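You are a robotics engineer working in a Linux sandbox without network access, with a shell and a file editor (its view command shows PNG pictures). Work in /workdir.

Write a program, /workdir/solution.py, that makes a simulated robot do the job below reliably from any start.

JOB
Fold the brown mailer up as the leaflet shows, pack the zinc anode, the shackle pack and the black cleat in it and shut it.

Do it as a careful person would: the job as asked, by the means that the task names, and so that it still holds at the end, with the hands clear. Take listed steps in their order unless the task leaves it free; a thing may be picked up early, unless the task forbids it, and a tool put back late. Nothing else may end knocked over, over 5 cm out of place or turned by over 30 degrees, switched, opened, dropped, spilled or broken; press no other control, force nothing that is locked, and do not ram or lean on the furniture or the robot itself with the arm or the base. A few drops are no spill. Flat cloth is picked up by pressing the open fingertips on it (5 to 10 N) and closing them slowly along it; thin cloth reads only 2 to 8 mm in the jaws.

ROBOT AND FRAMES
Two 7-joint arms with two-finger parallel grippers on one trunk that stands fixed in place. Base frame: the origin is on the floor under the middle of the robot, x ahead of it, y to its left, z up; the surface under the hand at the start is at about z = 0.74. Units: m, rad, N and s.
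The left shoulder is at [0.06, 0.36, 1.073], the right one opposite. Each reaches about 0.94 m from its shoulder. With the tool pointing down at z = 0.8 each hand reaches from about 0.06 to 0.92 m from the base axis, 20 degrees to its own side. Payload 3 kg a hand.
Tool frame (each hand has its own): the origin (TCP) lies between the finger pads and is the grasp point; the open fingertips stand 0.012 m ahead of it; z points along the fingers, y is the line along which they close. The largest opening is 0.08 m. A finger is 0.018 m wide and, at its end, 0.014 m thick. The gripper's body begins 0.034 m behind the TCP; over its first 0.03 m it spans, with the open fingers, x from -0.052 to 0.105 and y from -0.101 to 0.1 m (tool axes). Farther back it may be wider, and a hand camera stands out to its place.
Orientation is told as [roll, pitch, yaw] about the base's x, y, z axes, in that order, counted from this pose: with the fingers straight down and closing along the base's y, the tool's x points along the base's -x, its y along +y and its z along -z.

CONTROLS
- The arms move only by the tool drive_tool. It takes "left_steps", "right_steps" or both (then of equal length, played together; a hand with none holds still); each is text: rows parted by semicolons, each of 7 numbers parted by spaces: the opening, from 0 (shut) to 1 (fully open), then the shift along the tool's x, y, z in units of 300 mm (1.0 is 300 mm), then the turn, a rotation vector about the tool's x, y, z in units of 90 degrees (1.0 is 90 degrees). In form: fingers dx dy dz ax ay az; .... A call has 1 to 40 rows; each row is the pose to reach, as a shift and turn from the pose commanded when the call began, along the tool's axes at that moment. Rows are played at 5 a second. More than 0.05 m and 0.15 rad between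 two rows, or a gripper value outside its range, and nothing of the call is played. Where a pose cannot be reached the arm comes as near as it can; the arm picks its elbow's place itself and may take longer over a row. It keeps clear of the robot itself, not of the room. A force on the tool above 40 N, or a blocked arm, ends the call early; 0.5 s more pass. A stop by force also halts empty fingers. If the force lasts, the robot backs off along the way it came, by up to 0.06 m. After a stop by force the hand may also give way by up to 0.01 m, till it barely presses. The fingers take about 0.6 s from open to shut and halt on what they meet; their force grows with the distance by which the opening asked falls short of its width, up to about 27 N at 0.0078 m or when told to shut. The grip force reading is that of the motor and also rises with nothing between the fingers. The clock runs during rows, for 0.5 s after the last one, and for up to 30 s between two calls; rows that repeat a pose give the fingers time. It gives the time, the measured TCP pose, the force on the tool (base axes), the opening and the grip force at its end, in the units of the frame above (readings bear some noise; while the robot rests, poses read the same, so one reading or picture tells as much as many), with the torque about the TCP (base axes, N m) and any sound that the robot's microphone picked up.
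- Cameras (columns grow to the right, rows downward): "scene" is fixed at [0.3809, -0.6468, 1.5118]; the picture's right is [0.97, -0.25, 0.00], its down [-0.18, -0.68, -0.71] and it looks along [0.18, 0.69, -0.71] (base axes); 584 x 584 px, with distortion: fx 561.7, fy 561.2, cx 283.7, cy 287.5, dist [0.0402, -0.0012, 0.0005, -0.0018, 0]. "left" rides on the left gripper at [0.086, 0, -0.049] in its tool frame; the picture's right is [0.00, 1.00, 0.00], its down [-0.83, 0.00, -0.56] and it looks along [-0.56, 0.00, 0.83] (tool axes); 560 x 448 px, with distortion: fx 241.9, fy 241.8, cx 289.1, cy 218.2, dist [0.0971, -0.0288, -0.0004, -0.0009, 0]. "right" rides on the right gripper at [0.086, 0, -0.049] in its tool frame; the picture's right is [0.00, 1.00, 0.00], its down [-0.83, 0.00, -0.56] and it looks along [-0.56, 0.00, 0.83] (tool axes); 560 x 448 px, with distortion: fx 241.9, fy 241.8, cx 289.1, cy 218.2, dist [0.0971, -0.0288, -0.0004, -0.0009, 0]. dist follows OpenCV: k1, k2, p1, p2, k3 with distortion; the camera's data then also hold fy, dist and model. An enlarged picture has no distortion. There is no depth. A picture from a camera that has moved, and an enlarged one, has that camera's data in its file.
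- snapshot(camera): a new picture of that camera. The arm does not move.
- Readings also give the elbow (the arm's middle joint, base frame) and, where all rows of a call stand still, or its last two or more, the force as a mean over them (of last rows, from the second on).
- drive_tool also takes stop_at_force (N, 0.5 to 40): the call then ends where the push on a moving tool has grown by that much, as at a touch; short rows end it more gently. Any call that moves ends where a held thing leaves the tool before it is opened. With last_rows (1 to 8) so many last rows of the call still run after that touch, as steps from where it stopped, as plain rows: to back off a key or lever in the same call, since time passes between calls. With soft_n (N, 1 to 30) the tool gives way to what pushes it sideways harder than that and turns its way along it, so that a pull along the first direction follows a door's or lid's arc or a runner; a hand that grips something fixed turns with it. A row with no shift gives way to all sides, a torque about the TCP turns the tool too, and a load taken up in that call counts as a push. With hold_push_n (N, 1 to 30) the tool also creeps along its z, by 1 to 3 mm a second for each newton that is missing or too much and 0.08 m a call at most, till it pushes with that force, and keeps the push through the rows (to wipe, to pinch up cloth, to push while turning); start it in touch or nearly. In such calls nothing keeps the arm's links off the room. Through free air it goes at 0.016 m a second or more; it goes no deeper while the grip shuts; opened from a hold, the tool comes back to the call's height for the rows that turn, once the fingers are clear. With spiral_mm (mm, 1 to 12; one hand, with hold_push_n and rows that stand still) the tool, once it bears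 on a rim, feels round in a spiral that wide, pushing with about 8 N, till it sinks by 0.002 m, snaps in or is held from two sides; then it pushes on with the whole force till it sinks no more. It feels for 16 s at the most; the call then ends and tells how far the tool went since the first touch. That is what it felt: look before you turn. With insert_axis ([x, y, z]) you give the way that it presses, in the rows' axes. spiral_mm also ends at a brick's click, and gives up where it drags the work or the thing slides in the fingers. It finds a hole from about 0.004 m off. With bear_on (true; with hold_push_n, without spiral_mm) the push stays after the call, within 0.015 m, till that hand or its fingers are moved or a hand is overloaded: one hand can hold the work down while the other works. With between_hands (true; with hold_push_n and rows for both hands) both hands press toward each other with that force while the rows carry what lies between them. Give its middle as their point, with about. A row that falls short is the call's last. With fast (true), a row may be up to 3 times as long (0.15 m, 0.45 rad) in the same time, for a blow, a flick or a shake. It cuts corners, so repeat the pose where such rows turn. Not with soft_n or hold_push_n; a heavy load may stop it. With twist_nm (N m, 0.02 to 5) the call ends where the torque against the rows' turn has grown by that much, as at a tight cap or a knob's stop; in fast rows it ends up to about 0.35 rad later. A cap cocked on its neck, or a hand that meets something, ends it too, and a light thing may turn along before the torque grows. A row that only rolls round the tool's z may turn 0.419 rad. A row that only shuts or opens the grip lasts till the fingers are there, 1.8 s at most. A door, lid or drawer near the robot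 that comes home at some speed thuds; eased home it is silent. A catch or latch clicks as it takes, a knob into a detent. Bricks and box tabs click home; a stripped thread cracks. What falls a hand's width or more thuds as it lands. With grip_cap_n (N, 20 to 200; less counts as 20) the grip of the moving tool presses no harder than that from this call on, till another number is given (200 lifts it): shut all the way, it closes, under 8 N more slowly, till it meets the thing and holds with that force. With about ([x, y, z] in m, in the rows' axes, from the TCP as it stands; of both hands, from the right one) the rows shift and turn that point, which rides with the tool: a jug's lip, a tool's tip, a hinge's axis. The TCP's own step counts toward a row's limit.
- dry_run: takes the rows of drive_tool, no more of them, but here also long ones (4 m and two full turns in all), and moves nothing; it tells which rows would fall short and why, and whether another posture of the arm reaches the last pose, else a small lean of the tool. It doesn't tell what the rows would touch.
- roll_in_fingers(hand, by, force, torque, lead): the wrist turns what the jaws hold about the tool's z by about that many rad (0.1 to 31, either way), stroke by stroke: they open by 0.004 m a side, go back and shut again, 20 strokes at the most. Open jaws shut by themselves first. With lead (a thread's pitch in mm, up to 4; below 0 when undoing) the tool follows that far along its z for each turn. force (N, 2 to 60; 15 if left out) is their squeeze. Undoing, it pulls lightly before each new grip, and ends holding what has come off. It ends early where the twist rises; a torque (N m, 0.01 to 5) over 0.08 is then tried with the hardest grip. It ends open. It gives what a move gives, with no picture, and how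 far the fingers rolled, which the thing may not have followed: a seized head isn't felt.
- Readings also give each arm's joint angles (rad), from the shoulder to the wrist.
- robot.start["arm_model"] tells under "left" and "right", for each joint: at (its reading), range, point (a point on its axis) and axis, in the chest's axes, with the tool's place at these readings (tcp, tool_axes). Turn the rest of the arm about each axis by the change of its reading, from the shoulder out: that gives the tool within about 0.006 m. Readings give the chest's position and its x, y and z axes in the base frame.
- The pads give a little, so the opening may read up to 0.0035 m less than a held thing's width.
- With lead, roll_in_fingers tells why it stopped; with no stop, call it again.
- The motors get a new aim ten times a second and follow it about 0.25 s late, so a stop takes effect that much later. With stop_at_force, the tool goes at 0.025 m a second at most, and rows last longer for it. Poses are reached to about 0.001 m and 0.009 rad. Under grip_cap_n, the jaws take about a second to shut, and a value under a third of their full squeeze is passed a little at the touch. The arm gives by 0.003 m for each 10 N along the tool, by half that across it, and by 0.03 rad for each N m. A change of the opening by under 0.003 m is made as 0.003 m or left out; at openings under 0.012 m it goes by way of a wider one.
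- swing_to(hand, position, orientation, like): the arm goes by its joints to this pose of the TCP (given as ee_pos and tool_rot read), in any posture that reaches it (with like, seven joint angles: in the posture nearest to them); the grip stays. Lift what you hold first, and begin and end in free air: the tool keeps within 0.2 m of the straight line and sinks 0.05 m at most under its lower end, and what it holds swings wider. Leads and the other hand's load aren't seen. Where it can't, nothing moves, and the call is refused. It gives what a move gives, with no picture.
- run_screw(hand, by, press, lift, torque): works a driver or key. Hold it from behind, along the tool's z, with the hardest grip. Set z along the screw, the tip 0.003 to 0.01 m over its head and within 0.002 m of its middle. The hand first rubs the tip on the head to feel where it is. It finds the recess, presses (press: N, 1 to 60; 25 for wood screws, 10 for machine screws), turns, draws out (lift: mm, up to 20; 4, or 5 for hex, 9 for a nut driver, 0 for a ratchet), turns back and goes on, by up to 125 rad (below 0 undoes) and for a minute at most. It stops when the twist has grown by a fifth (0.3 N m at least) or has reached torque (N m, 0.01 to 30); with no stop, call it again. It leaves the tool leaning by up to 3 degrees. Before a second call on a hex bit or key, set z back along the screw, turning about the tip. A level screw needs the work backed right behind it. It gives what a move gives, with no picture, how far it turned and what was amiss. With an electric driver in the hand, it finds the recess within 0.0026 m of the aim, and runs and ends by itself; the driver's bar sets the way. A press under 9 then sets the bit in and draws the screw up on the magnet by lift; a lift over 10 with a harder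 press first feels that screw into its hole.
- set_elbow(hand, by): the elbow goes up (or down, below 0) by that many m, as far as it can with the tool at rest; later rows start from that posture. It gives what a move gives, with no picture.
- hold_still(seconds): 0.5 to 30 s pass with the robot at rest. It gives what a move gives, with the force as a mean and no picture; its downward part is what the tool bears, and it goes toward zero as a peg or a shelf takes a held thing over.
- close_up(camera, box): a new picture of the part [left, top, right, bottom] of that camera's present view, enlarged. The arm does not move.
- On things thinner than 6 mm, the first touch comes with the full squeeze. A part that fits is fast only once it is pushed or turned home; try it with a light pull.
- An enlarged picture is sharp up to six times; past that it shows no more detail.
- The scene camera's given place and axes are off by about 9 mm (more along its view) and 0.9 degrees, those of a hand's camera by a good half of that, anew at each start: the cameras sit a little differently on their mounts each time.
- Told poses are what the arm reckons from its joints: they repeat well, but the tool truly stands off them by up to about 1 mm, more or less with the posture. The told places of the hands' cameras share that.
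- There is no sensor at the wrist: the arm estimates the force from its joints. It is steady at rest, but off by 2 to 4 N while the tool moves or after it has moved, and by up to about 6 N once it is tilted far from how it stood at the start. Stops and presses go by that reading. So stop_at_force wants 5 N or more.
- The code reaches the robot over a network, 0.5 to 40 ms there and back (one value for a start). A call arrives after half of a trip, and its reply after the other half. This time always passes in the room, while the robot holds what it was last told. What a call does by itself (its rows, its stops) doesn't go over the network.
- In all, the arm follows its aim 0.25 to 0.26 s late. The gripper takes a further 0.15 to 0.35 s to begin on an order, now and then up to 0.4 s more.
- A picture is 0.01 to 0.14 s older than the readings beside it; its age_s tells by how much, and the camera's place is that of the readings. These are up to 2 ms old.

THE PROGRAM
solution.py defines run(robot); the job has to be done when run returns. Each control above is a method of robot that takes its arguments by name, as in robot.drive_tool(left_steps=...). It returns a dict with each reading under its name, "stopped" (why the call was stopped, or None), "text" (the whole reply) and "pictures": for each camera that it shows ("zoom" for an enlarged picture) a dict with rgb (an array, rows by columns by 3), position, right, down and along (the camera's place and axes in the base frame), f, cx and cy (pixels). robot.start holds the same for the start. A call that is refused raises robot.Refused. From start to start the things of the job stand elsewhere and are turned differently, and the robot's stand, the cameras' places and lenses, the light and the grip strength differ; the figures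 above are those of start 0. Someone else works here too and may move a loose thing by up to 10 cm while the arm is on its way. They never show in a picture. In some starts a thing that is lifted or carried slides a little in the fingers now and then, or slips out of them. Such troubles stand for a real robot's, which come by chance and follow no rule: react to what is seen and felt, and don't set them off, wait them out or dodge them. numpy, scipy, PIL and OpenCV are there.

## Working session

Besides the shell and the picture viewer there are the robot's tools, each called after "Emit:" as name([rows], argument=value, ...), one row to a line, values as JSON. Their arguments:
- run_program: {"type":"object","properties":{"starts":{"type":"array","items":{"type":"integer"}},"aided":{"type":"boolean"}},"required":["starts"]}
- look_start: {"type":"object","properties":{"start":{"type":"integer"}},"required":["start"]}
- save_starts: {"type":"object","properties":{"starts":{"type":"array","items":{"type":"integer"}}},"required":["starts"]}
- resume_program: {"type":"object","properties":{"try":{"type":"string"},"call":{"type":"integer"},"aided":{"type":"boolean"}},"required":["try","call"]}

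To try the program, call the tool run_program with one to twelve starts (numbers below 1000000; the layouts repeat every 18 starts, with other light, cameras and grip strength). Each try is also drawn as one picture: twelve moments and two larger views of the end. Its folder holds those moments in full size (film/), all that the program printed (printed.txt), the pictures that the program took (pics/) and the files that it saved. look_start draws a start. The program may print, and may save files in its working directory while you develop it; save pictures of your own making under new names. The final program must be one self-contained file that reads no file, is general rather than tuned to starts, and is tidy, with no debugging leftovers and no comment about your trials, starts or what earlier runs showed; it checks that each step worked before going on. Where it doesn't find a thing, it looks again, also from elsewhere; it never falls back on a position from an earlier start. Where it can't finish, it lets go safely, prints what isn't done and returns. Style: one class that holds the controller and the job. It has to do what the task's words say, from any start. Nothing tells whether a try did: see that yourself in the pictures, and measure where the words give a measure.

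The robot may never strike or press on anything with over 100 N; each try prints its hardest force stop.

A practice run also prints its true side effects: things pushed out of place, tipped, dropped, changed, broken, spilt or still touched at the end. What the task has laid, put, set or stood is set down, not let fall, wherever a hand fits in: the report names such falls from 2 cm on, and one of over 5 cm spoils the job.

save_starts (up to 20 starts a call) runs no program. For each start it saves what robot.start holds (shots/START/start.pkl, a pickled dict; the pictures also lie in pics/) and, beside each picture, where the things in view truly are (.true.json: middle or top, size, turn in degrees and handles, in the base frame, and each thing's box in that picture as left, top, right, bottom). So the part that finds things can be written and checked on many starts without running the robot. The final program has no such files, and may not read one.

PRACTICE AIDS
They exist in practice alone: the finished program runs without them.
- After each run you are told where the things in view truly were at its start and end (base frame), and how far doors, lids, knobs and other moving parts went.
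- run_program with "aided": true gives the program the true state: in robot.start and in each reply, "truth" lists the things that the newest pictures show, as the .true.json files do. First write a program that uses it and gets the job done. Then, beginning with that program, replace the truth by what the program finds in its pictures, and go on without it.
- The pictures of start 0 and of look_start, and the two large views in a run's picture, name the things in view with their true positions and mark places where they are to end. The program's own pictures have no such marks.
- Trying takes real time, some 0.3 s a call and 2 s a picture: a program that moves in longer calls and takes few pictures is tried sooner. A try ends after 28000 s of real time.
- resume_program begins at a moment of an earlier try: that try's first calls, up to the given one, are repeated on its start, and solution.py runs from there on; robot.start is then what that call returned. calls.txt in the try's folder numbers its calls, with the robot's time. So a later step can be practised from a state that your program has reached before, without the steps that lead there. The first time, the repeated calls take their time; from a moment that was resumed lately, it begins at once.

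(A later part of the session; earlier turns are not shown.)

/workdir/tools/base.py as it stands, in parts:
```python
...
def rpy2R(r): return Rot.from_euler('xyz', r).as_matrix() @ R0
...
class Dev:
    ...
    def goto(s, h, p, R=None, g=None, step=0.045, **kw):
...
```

Emit:
run_program(starts=[0], aided=true)

```text
start 0: the program ran to its end; ended at 6 s after 11 calls; force stops 0; side effects: none; picture: runs/003_start0/film.png
truly, at the start (base frame, m): brown mailer middle [0.576, 0.077, 0.741], turned -167.0 degrees; zinc anode middle [0.785, 0.22, 0.748], turned -169.0 degrees; brown mailer inside top [0.577, 0.073, 0.743], turned -167.0 degrees; shackle pack middle [0.643, -0.305, 0.748], turned 30.0 degrees; black cleat middle [0.457, 0.272, 0.748], turned -100.0 degrees; brown mailer right lid wing middle [0.513, -0.112, 0.741], turned to 0.0 degrees (shut 90.0, open 0.0); wing nut middle [0.565, 0.43, 0.751], turned -90.0 degrees; brown mailer tuck flap middle [0.634, -0.166, 0.741], turned to -0.0 degrees (shut 90.0, open 0.0); brown mailer right back ear middle [0.485, -0.031, 0.741], turned to 0.0 degrees (shut 90.0, open 0.0); brown mailer lid middle [0.615, -0.088, 0.741], turned to -0.0 degrees (shut 90.0, open 0.0); wing nut middle [0.625, 0.43, 0.751], turned -75.0 degrees; red pouring cup middle [0.705, 0.398, 0.77], turned -90.0 degrees; green fin core middle [0.474, 0.459, 0.749], turned -90.0 degrees; white vent tube middle [0.705, 0.452, 0.775], turned -90.0 degrees; brown mailer front wall middle [0.556, 0.16, 0.741], turned to 0.0 degrees (shut 90.0, open 0.0); brown mailer back wall middle [0.596, -0.007, 0.741], turned to -0.0 degrees (shut 90.0, open 0.0)
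truly, at the end (base frame, m): brown mailer middle [0.576, 0.077, 0.741], turned -167.0 degrees; zinc anode middle [0.785, 0.22, 0.748], turned -169.0 degrees; brown mailer inside top [0.577, 0.073, 0.743], turned -167.0 degrees; shackle pack middle [0.643, -0.305, 0.748], turned 30.0 degrees; black cleat middle [0.457, 0.272, 0.748], turned -100.0 degrees; green fin core middle [0.474, 0.459, 0.749], turned -90.0 degrees; wing nut middle [0.565, 0.43, 0.751], turned -90.0 degrees; brass bush middle [0.56, 0.525, 0.749], turned -90.0 degrees; wing nut middle [0.625, 0.43, 0.751], turned -75.0 degrees; brass bush middle [0.615, 0.525, 0.749], turned -90.0 degrees; glass cloth middle [0.525, -0.586, 0.757], its own corners [[0.6, -0.536, 0.743], [0.566, -0.656, 0.741], [0.592, -0.696, 0.758], [0.391, -0.526, 0.742]], 33% lying open; white vent tube middle [0.705, 0.452, 0.775], turned -90.0 degrees; red pouring cup middle [0.705, 0.398, 0.77], turned -90.0 degrees; steel dowel middle [0.705, 0.5, 0.764], turned -90.0 degrees; steel dowel middle [0.705, 0.545, 0.764], turned -90.0 degrees; drilled block middle [0.705, 0.47, 0.749], turned -90.0 degrees
truly, parts that move: brown mailer right lid wing turns from 90 (shut) to 0 (open) degrees: 0 at the start, 0 to 0 on the way, 0 at the end; brown mailer tuck flap turns from 90 (shut) to 0 (open) degrees: -0 at the start, -0 to -0 on the way, -0 at the end; brown mailer right back ear turns from 90 (shut) to 0 (open) degrees: 0 at the start, 0 to 0 on the way, 0 at the end; brown mailer lid turns from 90 (shut) to 0 (open) degrees: -0 at the start, -0 to -0 on the way, -0 at the end; brown mailer front wall turns from 90 (shut) to 0 (open) degrees: 0 at the start, 0 to 0 on the way, 0 at the end; brown mailer back wall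 turns from 90 (shut) to 0 (open) degrees: -0 at the start, -0 to -0 on the way, -0 at the end; brown mailer right outer wall turns from 90 (shut) to 0 (open) degrees: -0 at the start, -0 to -0 on the way, -0 at the end; brown mailer left outer wall turns from 90 (shut) to 0 (open) degrees: -0 at the start, -0 to -0 on the way, -0 at the end
time_s: 1.4
left_ee_pos: [0.4499, 0.4499, 1.08]
left_tool_rot: [-0.002, -0.003, 0.0]
left_force: [-1.8, -1.1, -0.2]
left_moment: [0.17, -0.16, 0.0]
left_finger_gap: 0.08
left_gripper_force: 0.0
left_joint angles: [-0.12, -0.464, -0.099, 2.517, -0.047, 1.086, -0.188]
left_elbow: [-0.0079, 0.36, 1.3921]
right_ee_pos: [0.4951, -0.1746, 1.0643]
right_tool_rot: [0.0, 0.002, 0.0]
right_force: [1.4, 1.5, -0.2]
right_moment: [0.02, -0.04, -0.05]
right_finger_gap: 0.08
right_gripper_force: 0.1
right_joint angles: [0.281, -0.215, 0.119, 2.327, 0.03, 1.03, 0.38]
right_elbow: [0.07, -0.347, 1.3991]
left joints allow a turn about the tool's z of: [4.363, -3.142]
chest position: [0.0003, -0.0002, 1.0731]
chest axes: [[1.0, 0.0001, -0.0002], [-0.0001, 1.0, 0.0001], [0.0002, -0.0001, 1.0]]
dict_keys(['stopped', 'text', 'time_s', 'left_ee_pos', 'left_tool_rot', 'left_force', 'left_moment', 'left_finger_gap', 'left_gripper_force', 'left_joint angles', 'left_elbow', 'right_ee_pos', 'right_tool_rot', 'right_force', 'right_moment', 'right_finger_gap', 'right_gripper_force', 'right_joint angles', 'right_elbow', "left joints allow a turn about the tool's z of", 'chest position', 'chest axes', 'truth', 'pictures']) dict_keys([])
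time_s: 3.3
left_ee_pos: [0.4495, 0.4497, 1.0803]
left_tool_rot: [0.002, -0.002, 0.0]
left_force: [-0.6, -1.0, -0.9]
left_moment: [0.13, -0.02, -0.04]
left_finger_gap: 0.08
left_gripper_force: 0.0
left_joint angles: [-0.122, -0.463, -0.098, 2.515, -0.051, 1.086, -0.185]
left_elbow: [-0.0079, 0.36, 1.3921]
right_ee_pos: [0.6597, 0.0796, 1.0001]
right_tool_rot: [-0.002, -0.495, -0.004]
right_force: [1.0, -0.5, 1.3]
right_moment: [0.21, 0.1, 0.0]
right_finger_gap: 0.08
right_gripper_force: 0.0
right_joint angles: [0.55, 0.511, 0.14, 1.656, -0.618, 0.668, 1.096]
right_elbow: [0.247, -0.2321, 1.309]
right joints allow a turn about the tool's z of: [1.745, -4.887]
chest position: [-0.0001, -0.0004, 1.0731]
chest axes: [[1.0, 0.0001, 0.0002], [-0.0001, 1.0, 0.0003], [-0.0002, -0.0003, 1.0]]
taken
2.84 times; it has an f, cx and cy of its own {'position': array([0.5613, 0.0805, 1.0012]), 'right': array([ 0.0024,  1.    , -0.0014]), 'down': array([4.592e-01, 1.000e-04, 8.883e-01]), 'along': array([ 0.8883, -0.0028, -0.4592]), 'f': 687.4, 'cx': 112.2, 'cy': 79.8, 'age_s': 0.106, 'rgb': (445, 560, 3)}
```

```bash
cd /workdir; ls runs/003_start0 runs/003_start0/*/; cat runs/003_start0/calls.txt; python3 -c "
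from PIL import Image
import glob
fs=sorted(glob.glob('runs/003_start0/pics/*.png'))
print(fs)
"
```

```text
runs/003_start0:
calls.txt
film
film.png
pics
printed.txt
solution.py

runs/003_start0/film/:
00_0s.png
01_0s.png
02_6s.png
03_6s.png
04_6s.png
05_6s.png
06_6s.png
07_6s.png
08_6s.png
09_6s.png
10_6s.png
11_6s.png

runs/003_start0/pics/:
000_left.json
000_left.png
000_right.json
000_right.png
000_scene.json
000_scene.png
003_right.json
003_right.png
004_zoom.json
004_zoom.png
005_zoom.json
005_zoom.png
006_zoom.json
006_zoom.png
007_zoom.json
007_zoom.png
010_scene.json
010_scene.png
011_zoom.json
011_zoom.png
012_zoom.json
012_zoom.png
1 1.4 s drive_tool
2 3.3 s drive_tool
3 3.3 s snapshot
4 3.4 s close_up
5 3.4 s close_up
6 3.4 s close_up
7 3.4 s close_up
8 6.3 s drive_tool
9 6.3 s snapshot
10 6.3 s close_up
11 6.4 s close_up
['runs/003_start0/pics/000_left.png', 'runs/003_start0/pics/000_right.png', 'runs/003_start0/pics/000_scene.png', 'runs/003_start0/pics/003_right.png', 'runs/003_start0/pics/004_zoom.png', 'runs/003_start0/pics/005_zoom.png', 'runs/003_start0/pics/006_zoom.png', 'runs/003_start0/pics/007_zoom.png', 'runs/003_start0/pics/010_scene.png', 'runs/003_start0/pics/011_zoom.png', 'runs/003_start0/pics/012_zoom.png']
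```

View /workdir/runs/003_start0/film.png

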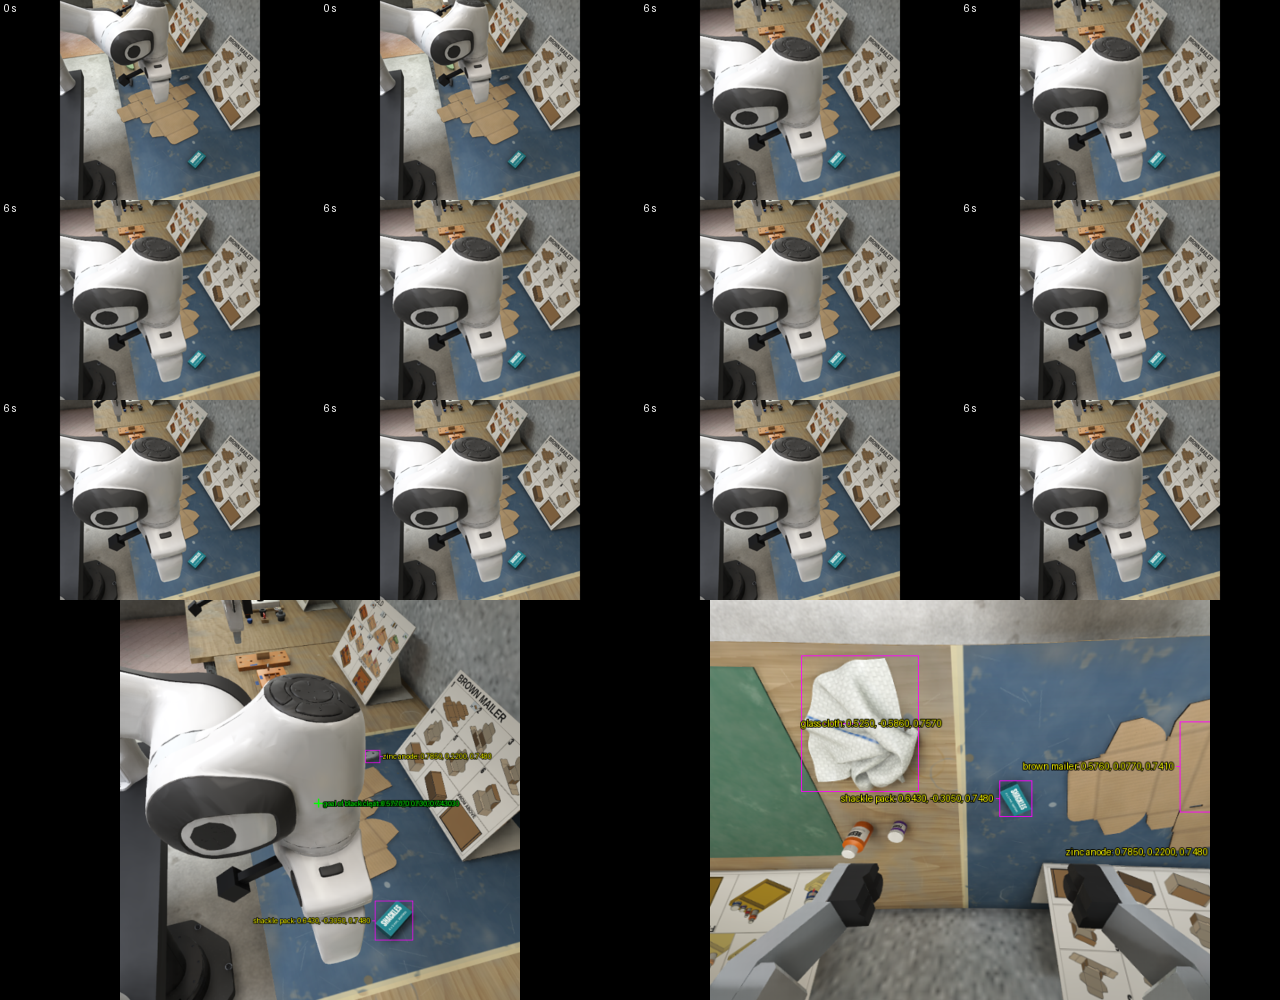

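```bash
cd /workdir; python3 -c "
from PIL import Image
p='runs/003_start0/pics/'
ims=[Image.open(p+f'00{i}_zoom.png').rotate(180) for i in (7,6,5,4)]
M=Image.new('RGB',(1120,890))
for i,im in enumerate(ims): M.paste(im,((i%2)*560,(i//2)*445))
M.save('view/leaf.png')
Image.open(p+'003_right.png').rotate(180).resize((1120,896)).save('view/leaf0.png')
"
```

```text
(no output)
```

View /workdir/view/leaf.png

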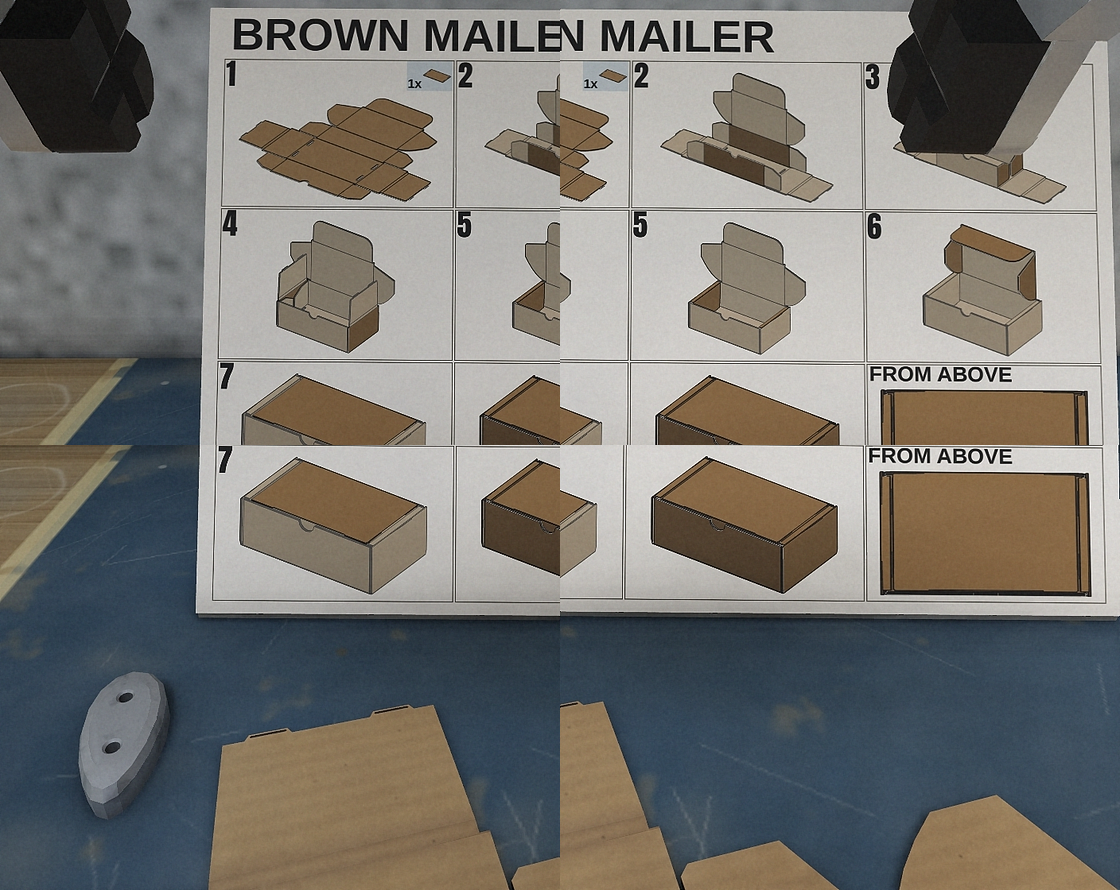

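View /workdir/view/leaf0.png

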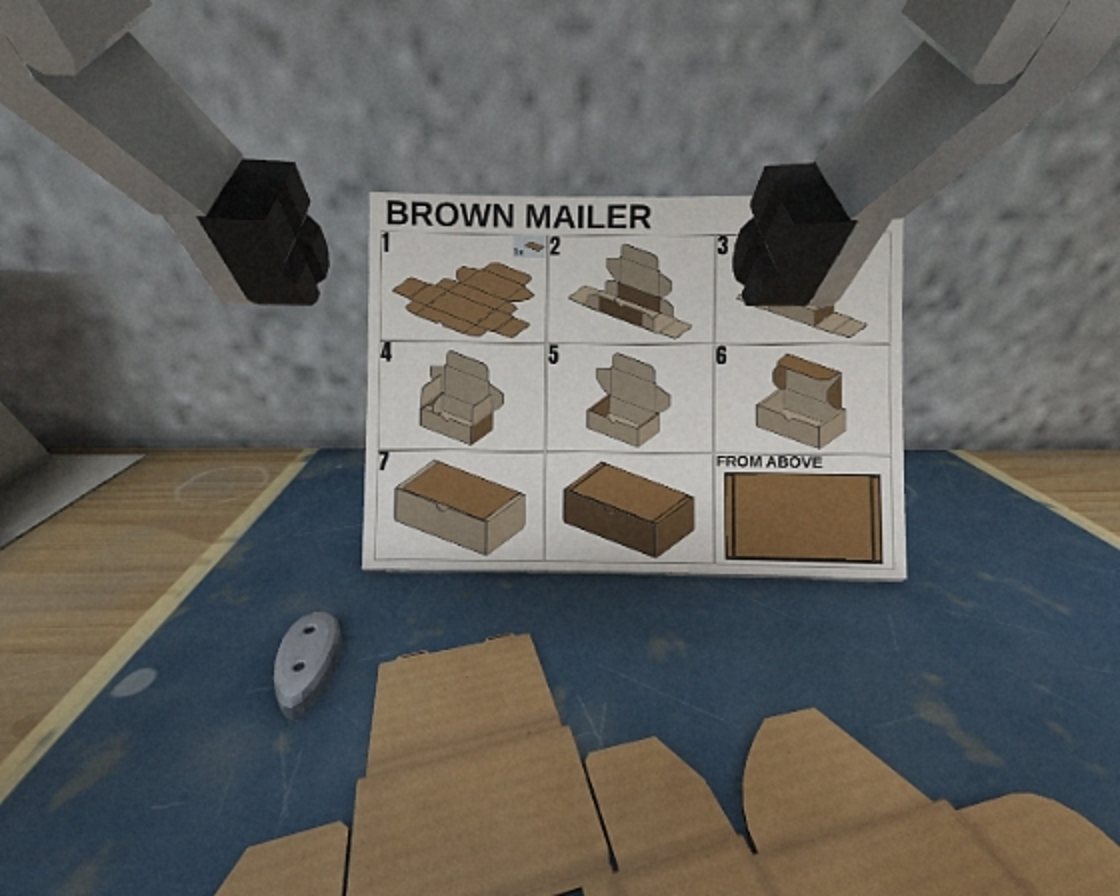

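```bash
cd /workdir; cat tools/base.py > solution.py; cat >> solution.py <<'E'
def run(robot):
    d = Dev(robot)
    r = d.goto('left', [0.45, 0.45, 1.08])
    r = d.goto('right', [0.66, 0.06, 1.04], rpy2R([0, -0.6, 0]))
    r = robot.snapshot(camera='right')
    pic = r['pictures']['right']
    r = d.goto('right', [0.66, 0.08, 1.0], rpy2R([0, -0.5, 0]))
    for (x,y) in [(325,305),(245,305),(325,250),(245,250),(160,250),(325,195),(245,195),(160,195)]:
        r = robot.close_up(camera='right', box=[x-46,y-37,x+46,y+37])
    r = d.goto('right', [0.66, 0.02, 1.0], rpy2R([0, -0.5, 0]))
    robot.snapshot(camera='right')
    r = robot.close_up(camera='right', box=[200-46,305-37,200+46,305+37])
    # camera straight down over the blank
    r = d.goto('right', [0.62, 0.02, 0.98], rpy2R([0, 0.59, 0]))
    r = robot.snapshot(camera='right')
    for b in ([60,20,300,212],[260,20,500,212],[60,170,300,362],[260,170,500,362]):
        r = robot.close_up(camera='right', box=b)
    print(r.get('truth'))
    r = d.goto('right', [0.62, 0.02, 0.98], g=0)
    r = d.goto('right', [0.62, 0.02, 0.98], g=0)
    r = robot.snapshot(camera='right')
    print(r.get('truth'))
E
```

```text
(no output)
```

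Emit:
run_program(starts=[0], aided=true)

```text
start 0: the program ran to its end; ended at 10 s after 24 calls; force stops 0; side effects: none; picture: runs/004_start0/film.png
truly, at the start (base frame, m): brown mailer middle [0.576, 0.077, 0.741], turned -167.0 degrees; zinc anode middle [0.785, 0.22, 0.748], turned -169.0 degrees; brown mailer inside top [0.577, 0.073, 0.743], turned -167.0 degrees; shackle pack middle [0.643, -0.305, 0.748], turned 30.0 degrees; black cleat middle [0.457, 0.272, 0.748], turned -100.0 degrees; brown mailer right lid wing middle [0.513, -0.112, 0.741], turned to 0.0 degrees (shut 90.0, open 0.0); wing nut middle [0.565, 0.43, 0.751], turned -90.0 degrees; brown mailer tuck flap middle [0.634, -0.166, 0.741], turned to -0.0 degrees (shut 90.0, open 0.0); brown mailer right back ear middle [0.485, -0.031, 0.741], turned to 0.0 degrees (shut 90.0, open 0.0); brown mailer lid middle [0.615, -0.088, 0.741], turned to -0.0 degrees (shut 90.0, open 0.0); wing nut middle [0.625, 0.43, 0.751], turned -75.0 degrees; red pouring cup middle [0.705, 0.398, 0.77], turned -90.0 degrees; green fin core middle [0.474, 0.459, 0.749], turned -90.0 degrees; white vent tube middle [0.705, 0.452, 0.775], turned -90.0 degrees; brown mailer front wall middle [0.556, 0.16, 0.741], turned to 0.0 degrees (shut 90.0, open 0.0); brown mailer back wall middle [0.596, -0.007, 0.741], turned to -0.0 degrees (shut 90.0, open 0.0)
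truly, at the end (base frame, m): brown mailer middle [0.576, 0.077, 0.741], turned -167.0 degrees; zinc anode middle [0.785, 0.22, 0.748], turned -169.0 degrees; brown mailer inside top [0.577, 0.073, 0.743], turned -167.0 degrees; shackle pack middle [0.643, -0.305, 0.748], turned 30.0 degrees; black cleat middle [0.457, 0.272, 0.748], turned -100.0 degrees; brown mailer back wall middle [0.596, -0.007, 0.741], turned to -0.0 degrees (shut 90.0, open 0.0); brown mailer left back ear middle [0.706, 0.021, 0.741], turned to 0.0 degrees (shut 90.0, open 0.0); brown mailer lid middle [0.615, -0.088, 0.741], turned to -0.0 degrees (shut 90.0, open 0.0); brown mailer left outer wall middle [0.698, 0.106, 0.741], turned to -0.0 degrees (shut 90.0, open 0.0); brown mailer left lid wing middle [0.717, -0.064, 0.741], turned to 0.0 degrees (shut 90.0, open 0.0); brown mailer right back ear middle [0.485, -0.031, 0.741], turned to 0.0 degrees (shut 90.0, open 0.0); brown mailer left wall top middle [0.732, 0.114, 0.741], turned to 0.0 degrees (shut 90.0, open 0.0); brown mailer front wall middle [0.556, 0.16, 0.741], turned to 0.0 degrees (shut 90.0, open 0.0); brown mailer right outer wall middle [0.454, 0.048, 0.741], turned to -0.0 degrees (shut 90.0, open 0.0); brown mailer right lid wing middle [0.513, -0.112, 0.741], turned to 0.0 degrees (shut 90.0, open 0.0); brown mailer left front ear middle [0.667, 0.185, 0.741], turned to -0.0 degrees (shut 90.0, open 0.0)
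truly, parts that move: brown mailer right lid wing turns from 90 (shut) to 0 (open) degrees: 0 at the start, 0 to 0 on the way, 0 at the end; brown mailer tuck flap turns from 90 (shut) to 0 (open) degrees: -0 at the start, -0 to -0 on the way, -0 at the end; brown mailer right back ear turns from 90 (shut) to 0 (open) degrees: 0 at the start, 0 to 0 on the way, 0 at the end; brown mailer lid turns from 90 (shut) to 0 (open) degrees: -0 at the start, -0 to -0 on the way, -0 at the end; brown mailer front wall turns from 90 (shut) to 0 (open) degrees: 0 at the start, 0 to 0 on the way, 0 at the end; brown mailer back wall turns from 90 (shut) to 0 (open) degrees: -0 at the start, -0 to -0 on the way, -0 at the end; brown mailer right outer wall turns from 90 (shut) to 0 (open) degrees: -0 at the start, -0 to -0 on the way, -0 at the end; brown mailer left outer wall turns from 90 (shut) to 0 (open) degrees: -0 at the start, -0 to -0 on the way, -0 at the end
748], 'size': [0.075, 0.04, 0.016], 'yaw': 30.0, 'tilt': 0, 'foot_top_z': [0.74, 0.756]}, {'name': 'black cleat', 'centre': [0.457, 0.272, 0.748], 'size': [0.08, 0.022, 0.017], 'yaw': -100.0, 'tilt': 0, 'foot_top_z': [0.74, 0.757]}, {'name': 'brown mailer back wall', 'centre': [0.596, -0.007, 0.741], 'moves': 'turns', 'axis': [-0.97, -0.23, 0.0], 'pivot': [0.588, 0.024, 0.741], 'now': -0.0, 'shut_open': [90.0, 0.0]}, {'name': 'brown mailer left back ear', 'centre': [0.706, 0.021, 0.741], 'handles': [[0.723, 0.029, 0.741]], 'moves': 'turns', 'axis': [0.23, -0.97, 0.0], 'pivot': [0.683, 0.014, 0.741], 'now': 0.0, 'shut_open': [90.0, 0.0]}, {'name': 'brown mailer lid', 'centre': [0.615, -0.088, 0.741], 'moves': 'turns', 'axis': [-0.97, -0.23, 0.0], 'pivot': [0.603, -0.037, 0.741], 'now': -0.0, 'shut_open': [90.0, 0.0]},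 {'name': 'brown mailer left outer wall', 'centre': [0.698, 0.106, 0.741], 'moves': 'turns', 'axis': [0.23, -0.97, 0.0], 'pivot': [0.667, 0.098, 0.741], 'now': -0.0, 'shut_open': [90.0, 0.0]}, {'name': 'brown mailer left lid wing', 'centre': [0.717, -0.064, 0.741], 'handles': [[0.742, -0.069, 0.741]], 'moves': 'turns', 'axis': [0.23, -0.97, 0.0], 'pivot': [0.694, -0.068, 0.741], 'now': 0.0, 'shut_open': [90.0, 0.0]}, {'name': 'brown mailer right back ear', 'centre': [0.485, -0.031, 0.741], 'handles': [[0.466, -0.032, 0.741]], 'moves': 'turns', 'axis': [-0.23, 0.97, 0.0], 'pivot': [0.508, -0.028, 0.741], 'now': 0.0, 'shut_open': [90.0, 0.0]}, {'name': 'brown mailer left wall top', 'centre': [0.732, 0.114, 0.741], 'moves': 'turns', 'axis': [0.23, -0.97, 0.0], 'pivot': [0.728, 0.113, 0.741], 'now': 0.0, 'shut_open': [90.0, 0.0]}, {'name': 'brown mailer front wall', 'centre': [0.556, 0.16, 0.741], 'moves': 'turns', 'axis': [0.97, 0.23, 0.0], 'pivot': [0.564, 0.129, 0.741], 'now': 0.0, 'shut_open': [90.0, 0.0]}, {'name': 'brown mailer right outer wall', 'centre': [0.454, 0.048, 0.741], 'moves': 'turns', 'axis': [-0.23, 0.97, 0.0], 'pivot': [0.485, 0.055, 0.741], 'now': -0.0, 'shut_open': [90.0, 0.0]}, {'name': 'brown mailer right lid wing', 'centre': [0.513, -0.112, 0.741], 'handles': [[0.493, -0.128, 0.741]], 'moves': 'turns', 'axis': [-0.23, 0.97, 0.0], 'pivot': [0.535, -0.105, 0.741], 'now': 0.0, 'shut_open': [90.0, 0.0]}, {'name': 'brown mailer left front ear', 'centre': [0.667, 0.185, 0.741], 'handles': [[0.686, 0.185, 0.741]], 'moves': 'turns', 'axis': [0.23, -0.97, 0.0], 'pivot': [0.644, 0.181, 0.741], 'now': -0.0, 'shut_open': [90.0, 0.0]}]
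```

```bash
cd /workdir; ls runs/004_start0/pics | grep png | tr '\n' ' '; python3 -c "
from PIL import Image
import glob
fs=sorted(glob.glob('runs/004_start0/pics/*zoom.png'))
ims=[Image.open(f).rotate(180) for f in fs[:9]]
o=[0,1,8,2,3,4,5,6,7]
M=Image.new('RGB',(1500,1200))
for i,k in enumerate(o): M.paste(ims[k].resize((500,400)),((i%3)*500,(i//3)*400))
M.save('view/leaf.png')
"
```

```text
000_left.png 000_right.png 000_scene.png 003_right.png 005_zoom.png 006_zoom.png 007_zoom.png 008_zoom.png 009_zoom.png 010_zoom.png 011_zoom.png 012_zoom.png 015_right.png 016_zoom.png 018_right.png 019_zoom.png 020_zoom.png 021_zoom.png 022_zoom.png 025_right.png 
```

View /workdir/view/leaf.png

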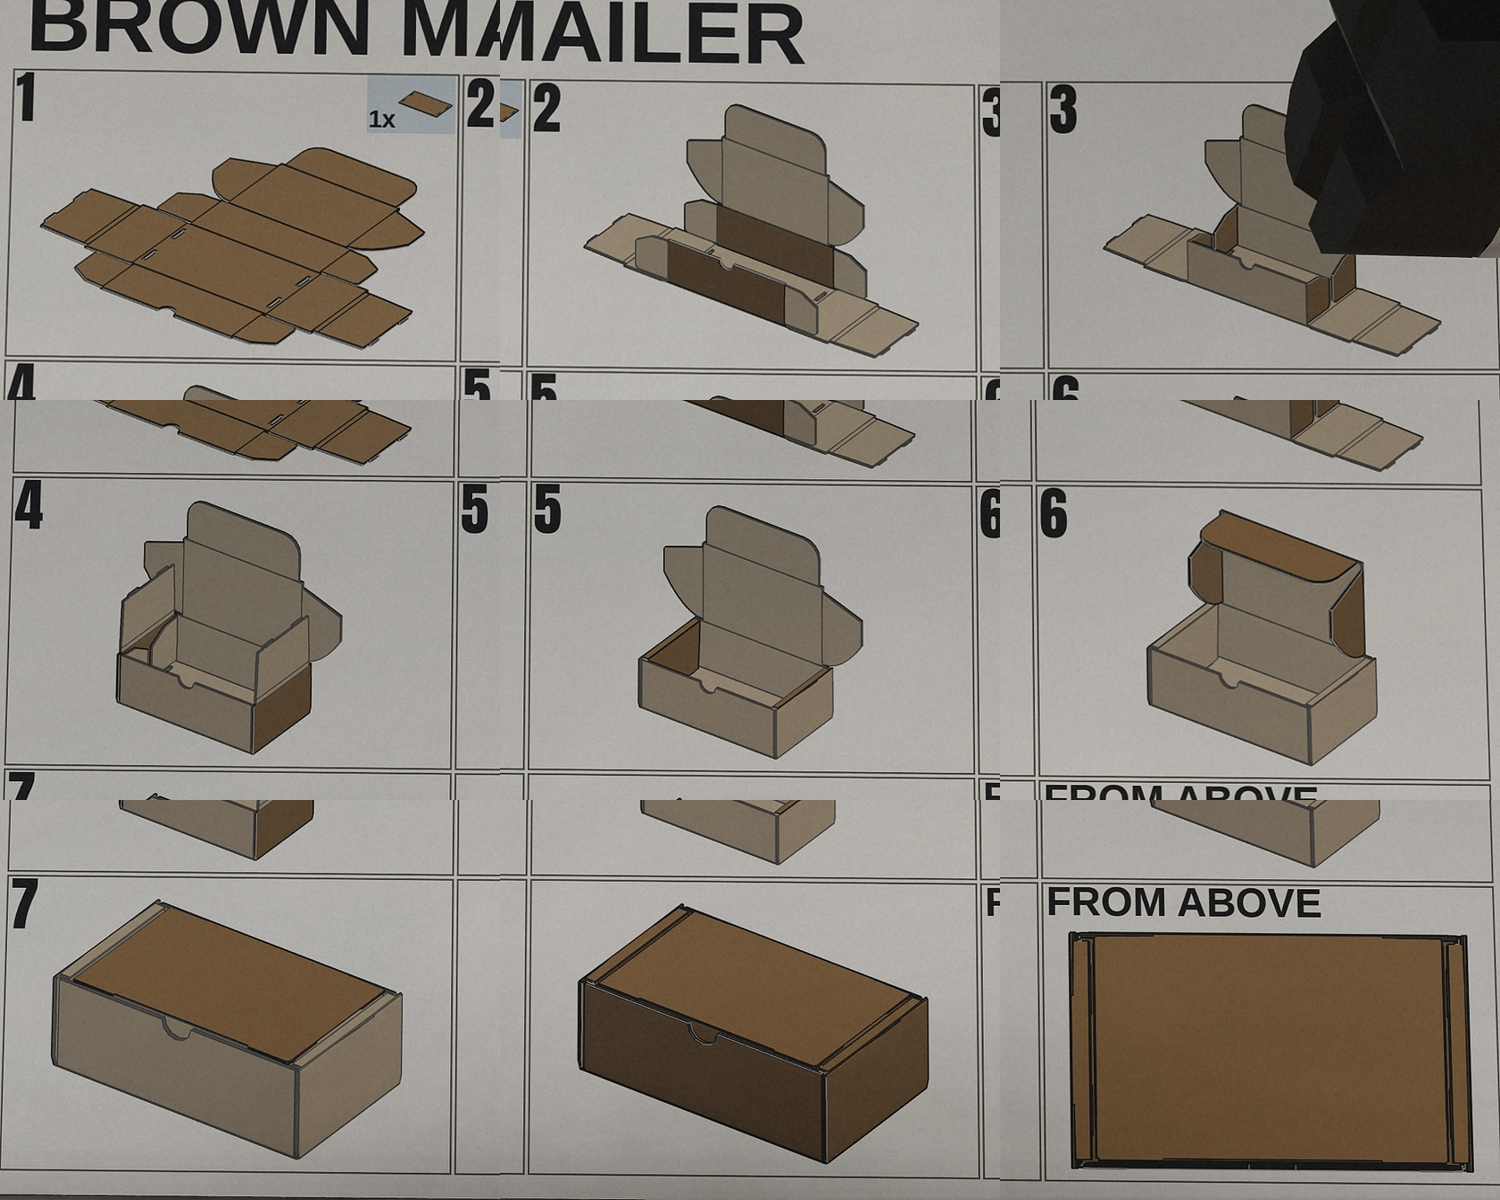

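```bash
cd /workdir; cat > tools/geo.py <<'E'
import numpy as np, cv2, json
from PIL import Image
def load(png):
    c=json.load(open(png[:-4]+'.json')); c['rgb']=np.array(Image.open(png).convert('RGB'))
    for k in ('position','right','down','along'): c[k]=np.array(c[k],float)
    return c
def project(c,P):
    P=np.asarray(P,float)-c['position']
    z=P@c['along']; x=P@c['right']/z; y=P@c['down']/z
    if c.get('dist') is not None:
        k1,k2,p1,p2,k3=c['dist']; r2=x*x+y*y; g=1+k1*r2+k2*r2*r2+k3*r2**3
        x,y=x*g+2*p1*x*y+p2*(r2+2*x*x), y*g+p1*(r2+2*y*y)+2*p2*x*y
    return np.stack([c['f']*x+c['cx'],c.get('fy',c['f'])*y+c['cy']],-1)
def rectify(c,ctr,yaw,ur,vr,res,z):
    u=np.arange(ur[0],ur[1],res); v=np.arange(vr[1],vr[0],-res)
    U,V=np.meshgrid(u,v); co,si=np.cos(yaw),np.sin(yaw)
    P=np.stack([ctr[0]+co*U-si*V,ctr[1]+si*U+co*V,np.full_like(U,z)],-1)
    px=project(c,P).astype(np.float32)
    return cv2.remap(c['rgb'],px[...,0],px[...,1],cv2.INTER_LINEAR)
E
python3 -c "
import sys; sys.path.insert(0,'tools')
from geo import *
p='runs/004_start0/pics/'
out=None
for f in ['018_right','019_zoom','020_zoom','021_zoom','022_zoom']:
    c=load(p+f+'.png')
    im=rectify(c,[0.576,0.077],np.radians(-167),(-0.25,0.25),(-0.14,0.30),0.0004,0.743)
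    if out is None: out=im
    else:
        m=cv2.erode((im.sum(-1)>0).astype(np.uint8),np.ones((5,5)))>0; out[m]=im[m]
for k in range(-24,25,2):
    x=int((k/100+0.25)/0.0004); cv2.line(out,(x,0),(x,15),(255,255,0),1); cv2.putText(out,str(k*10),(x-12,28),0,0.4,(255,255,0))
for k in range(-12,30,2):
    y=int((0.30-k/100)/0.0004); cv2.line(out,(0,y),(15,y),(255,255,0),1); cv2.putText(out,str(k*10),(17,y+4),0,0.4,(255,255,0))
Image.fromarray(out).save('view/blank.png')
"
```

```text
(no output)
```

View /workdir/view/blank.png

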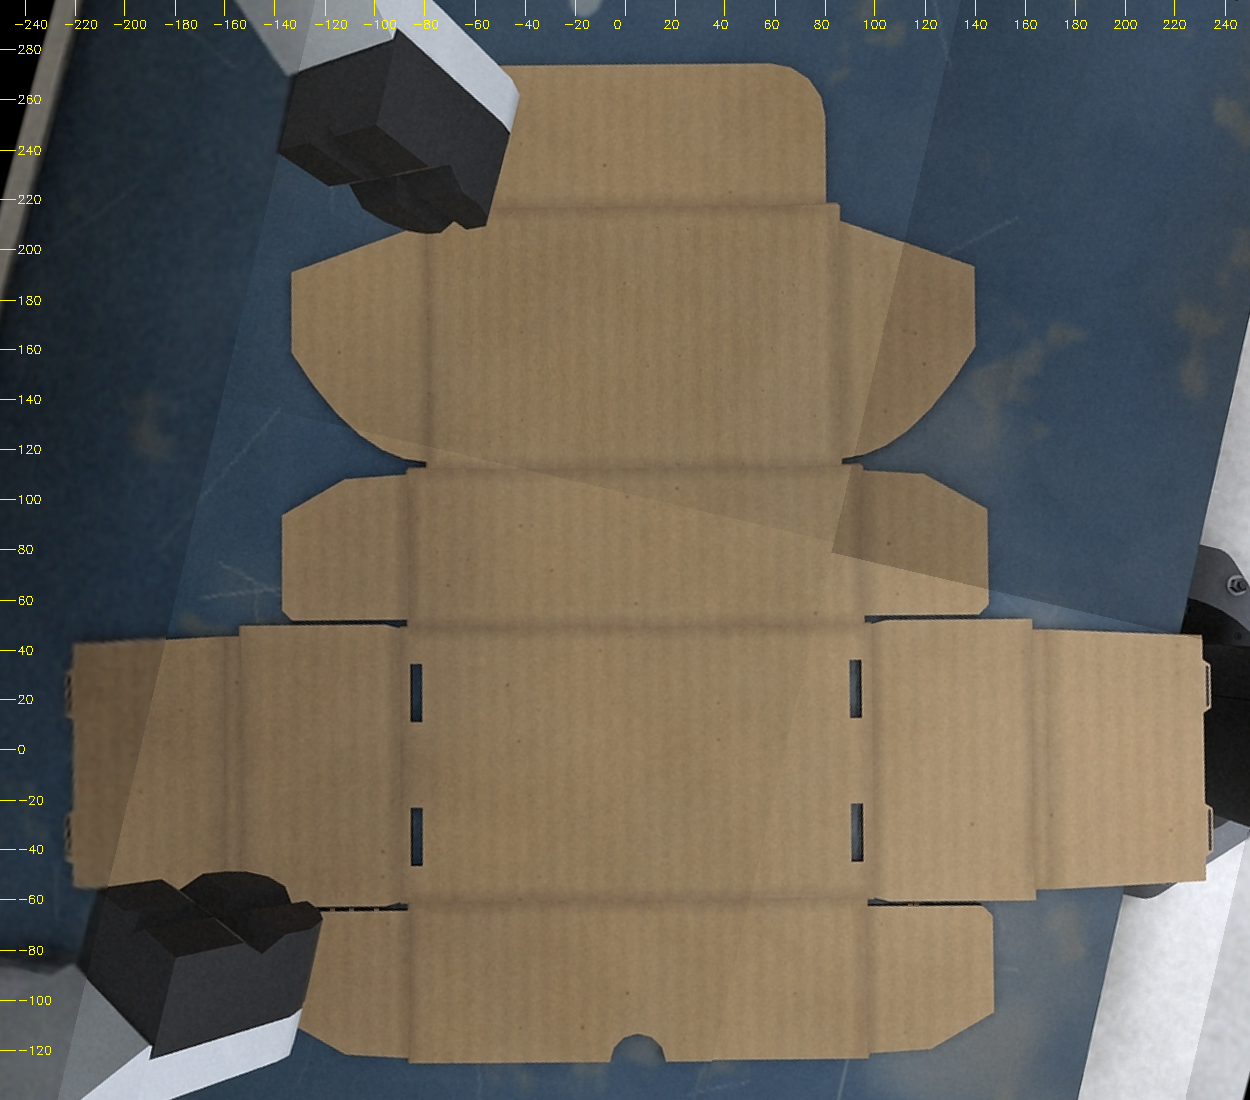

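View /workdir/runs/004_start0/pics/025_right.png

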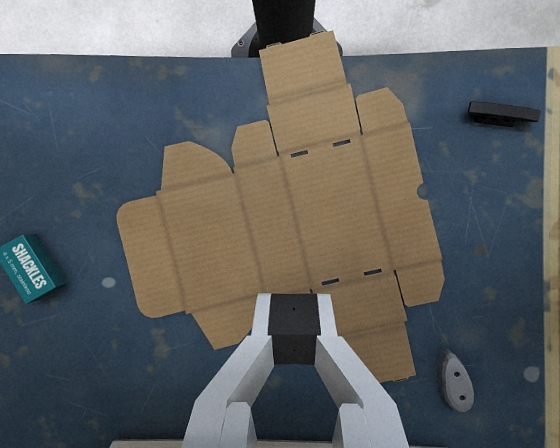

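```bash
cd /workdir; cat > tools/base.py <<'E'
import numpy as np, cv2
from scipy.spatial.transform import Rotation as Rot, Slerp
np.set_printoptions(precision=4, suppress=True, linewidth=200)
R0 = np.diag([-1.0, 1.0, -1.0])
HANDS = ('left', 'right')
def rpy2R(r): return Rot.from_euler('xyz', r).as_matrix() @ R0
def R2rpy(R): return Rot.from_matrix(R @ R0).as_euler('xyz')
def unit(v): v = np.array(v, float); return v / np.linalg.norm(v)
def rot(axis, deg): return Rot.from_rotvec(unit(axis) * np.radians(deg)).as_matrix()
def frame(z, x):
    z = unit(z); x = np.array(x, float); x = unit(x - z * (x @ z))
    return np.stack([x, np.cross(z, x), z], 1)
SHORT = {'right':'R','left':'L','front':'F','back':'B','wall':'w','ear':'e','outer':'o','inner':'i','top':'t','lid':'lid','wing':'wg','tuck':'tuck','flap':''}
class Dev:
    def __init__(s, robot):
        s.r = robot; s.last = robot.start; s.n = 0
        s.cmd = {h: s.meas(h) for h in HANDS}
        s.grip = {h: min(1, s.last[h + '_finger_gap'] / 0.08) for h in HANDS}
        for h in HANDS:
            if s.grip[h] < 0.02: s.grip[h] = 0
        s.th = {}
        s.note(s.last)
    def note(s, r):
        s.last = r
        s.now = {}
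        for t in r.get('truth', []) or []:
            s.th[t['name']] = t; s.now[t['name']] = t
    def meas(s, h):
        return np.array(s.last[h + '_ee_pos'], float), rpy2R(s.last[h + '_tool_rot'])
    def box(s):
        t = s.th['brown mailer']
        return np.array([t['centre'][0], t['centre'][1], 0.74]), rot([0, 0, 1], t['yaw'])
    def show(s, tag=''):
        a = ' '.join(''.join(SHORT[w] for w in n.split()[2:]) + '=%.0f' % t['now'] for n, t in sorted(s.now.items()) if 'now' in t and 'mailer' in n)
        b = s.now.get('brown mailer')
        b = '' if b is None else 'box %s %.0f t%s' % (b['centre'], b['yaw'], b['tilt'])
        snd = [l for l in s.last['text'].split('\n') if 'sound' in l or 'click' in l or 'heard' in l]
        print('#%d %s t=%.0f %s | %s | FL%s FR%s %s %s' % (s.n, tag, s.last.get('time_s', -1), a, b, s.last.get('left_force'), s.last.get('right_force'), s.last.get('stopped') or '', snd or ''))
    def snap(s, cam, box=None):
        s.n += 1
        keep = s.last
        r = s.r.snapshot(camera=cam) if box is None else s.r.close_up(camera=cam, box=box)
        s.note(r); s.last = dict(keep, **{k: v for k, v in r.items() if k != 'text'})
        return r['pictures'][cam if box is None else 'zoom']
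    def wait(s, t):
        s.n += 1; s.note(s.r.hold_still(seconds=t))
    def move(s, left=None, right=None, step=0.045, turn=0.14, **kw):
        """left/right: lists of (p, R, g) of equal length; None entries keep the value"""
        paths = {h: (w if isinstance(w, list) else [w]) for h, w in (('left', left), ('right', right)) if w is not None}
        cur = {h: (*s.cmd[h], s.grip[h]) for h in paths}
        rows = []
        for k in range(max(len(w) for w in paths.values())):
            nxt = {}
            n = 1
            for h, w in paths.items():
                e = tuple(w[min(k, len(w) - 1)]) + (None, None)
                p = cur[h][0] if e[0] is None else np.array(e[0], float)
                R = cur[h][1] if e[1] is None else e[1]
                g = cur[h][2] if e[2] is None else e[2]
                rv = Rot.from_matrix(cur[h][1].T @ R).as_rotvec()
                n = max(n, int(np.ceil(np.linalg.norm(p - cur[h][0]) / step - 1e-6)), int(np.ceil(np.linalg.norm(rv) / turn - 1e-6)))
                nxt[h] = (p, R, g, rv)
            for i in range(1, n + 1):
                rows.append({h: (cur[h][0] + (nxt[h][0] - cur[h][0]) * i / n, cur[h][1] @ Rot.from_rotvec(nxt[h][3] * i / n).as_matrix(), nxt[h][2]) for h in paths})
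            cur = {h: nxt[h][:3] for h in paths}
        while rows:
            part, rows = rows[:40], rows[40:]
            args = {}
            for h in paths:
                p0, Ra = s.cmd[h]
                args[h + '_steps'] = ';'.join(' '.join('%.5f' % v for v in [r[h][2], *(Ra.T @ (r[h][0] - p0) / 0.3), *(Rot.from_matrix(Ra.T @ r[h][1]).as_rotvec() / (np.pi / 2))]) for r in part)
            s.n += 1
            s.note(s.r.drive_tool(**args, **kw))
            for h in paths:
                s.grip[h] = part[-1][h][2]
                s.cmd[h] = part[-1][h][:2]
                err = np.linalg.norm(s.meas(h)[0] - s.cmd[h][0])
                if s.last['stopped'] or 'hold_push_n' in kw or 'soft_n' in kw or err > 0.012:
                    if not s.last['stopped'] and err > 0.012: print('SHORT', h, err, s.last['text'][-400:])
                    s.cmd[h] = s.meas(h)
            if s.last['stopped']: break
        return s.last
    def go(s, h, p=None, R=None, g=None, **kw):
        return s.move(**{h: (p, R, g)}, **kw)
E
cat tools/base.py > solution.py; cat >> solution.py <<'E'
def run(robot):
    d = Dev(robot)
    c, M = d.box()
    W = lambda u, v, w: c + M @ np.array([u, v, w])
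    # look at the left hand with the right camera
    d.move(left=([0.6, 0.12, 0.98], rpy2R([0, 0, 0]), 0), right=([0.6, -0.22, 0.98], frame([0, 1, 0.45], [0, -0.45, 1]) , 1))
    d.show(); print(d.last['text'])
    d.snap('right'); d.show()
    d.go('left', R=rpy2R([0, 0, -1.57]))
    d.snap('right')
    d.go('right', [0.5, -0.25, 1.0], rpy2R([0, 0, 0]), 0)
    # hold the lid down, feel the table
    d.move(left=(W(-0.06, 0.17, 0.05), rpy2R([0, 0, 0])), right=(W(0.05, -0.14, 0.05), rpy2R([0, 0, 0])))
    d.snap('scene'); d.show()
    d.go('right', W(0.05, -0.14, 0.0), stop_at_force=5, step=0.005); d.show(); print(d.last['text'])
    d.wait(1); d.show(); print(d.meas('right')[0])
    d.go('left', W(-0.06, 0.17, 0.0), stop_at_force=5, step=0.005); d.show(); print(d.meas('left')[0])
    d.wait(1); d.show(); print(d.meas('left')[0])
E
```

```text
(no output)
```

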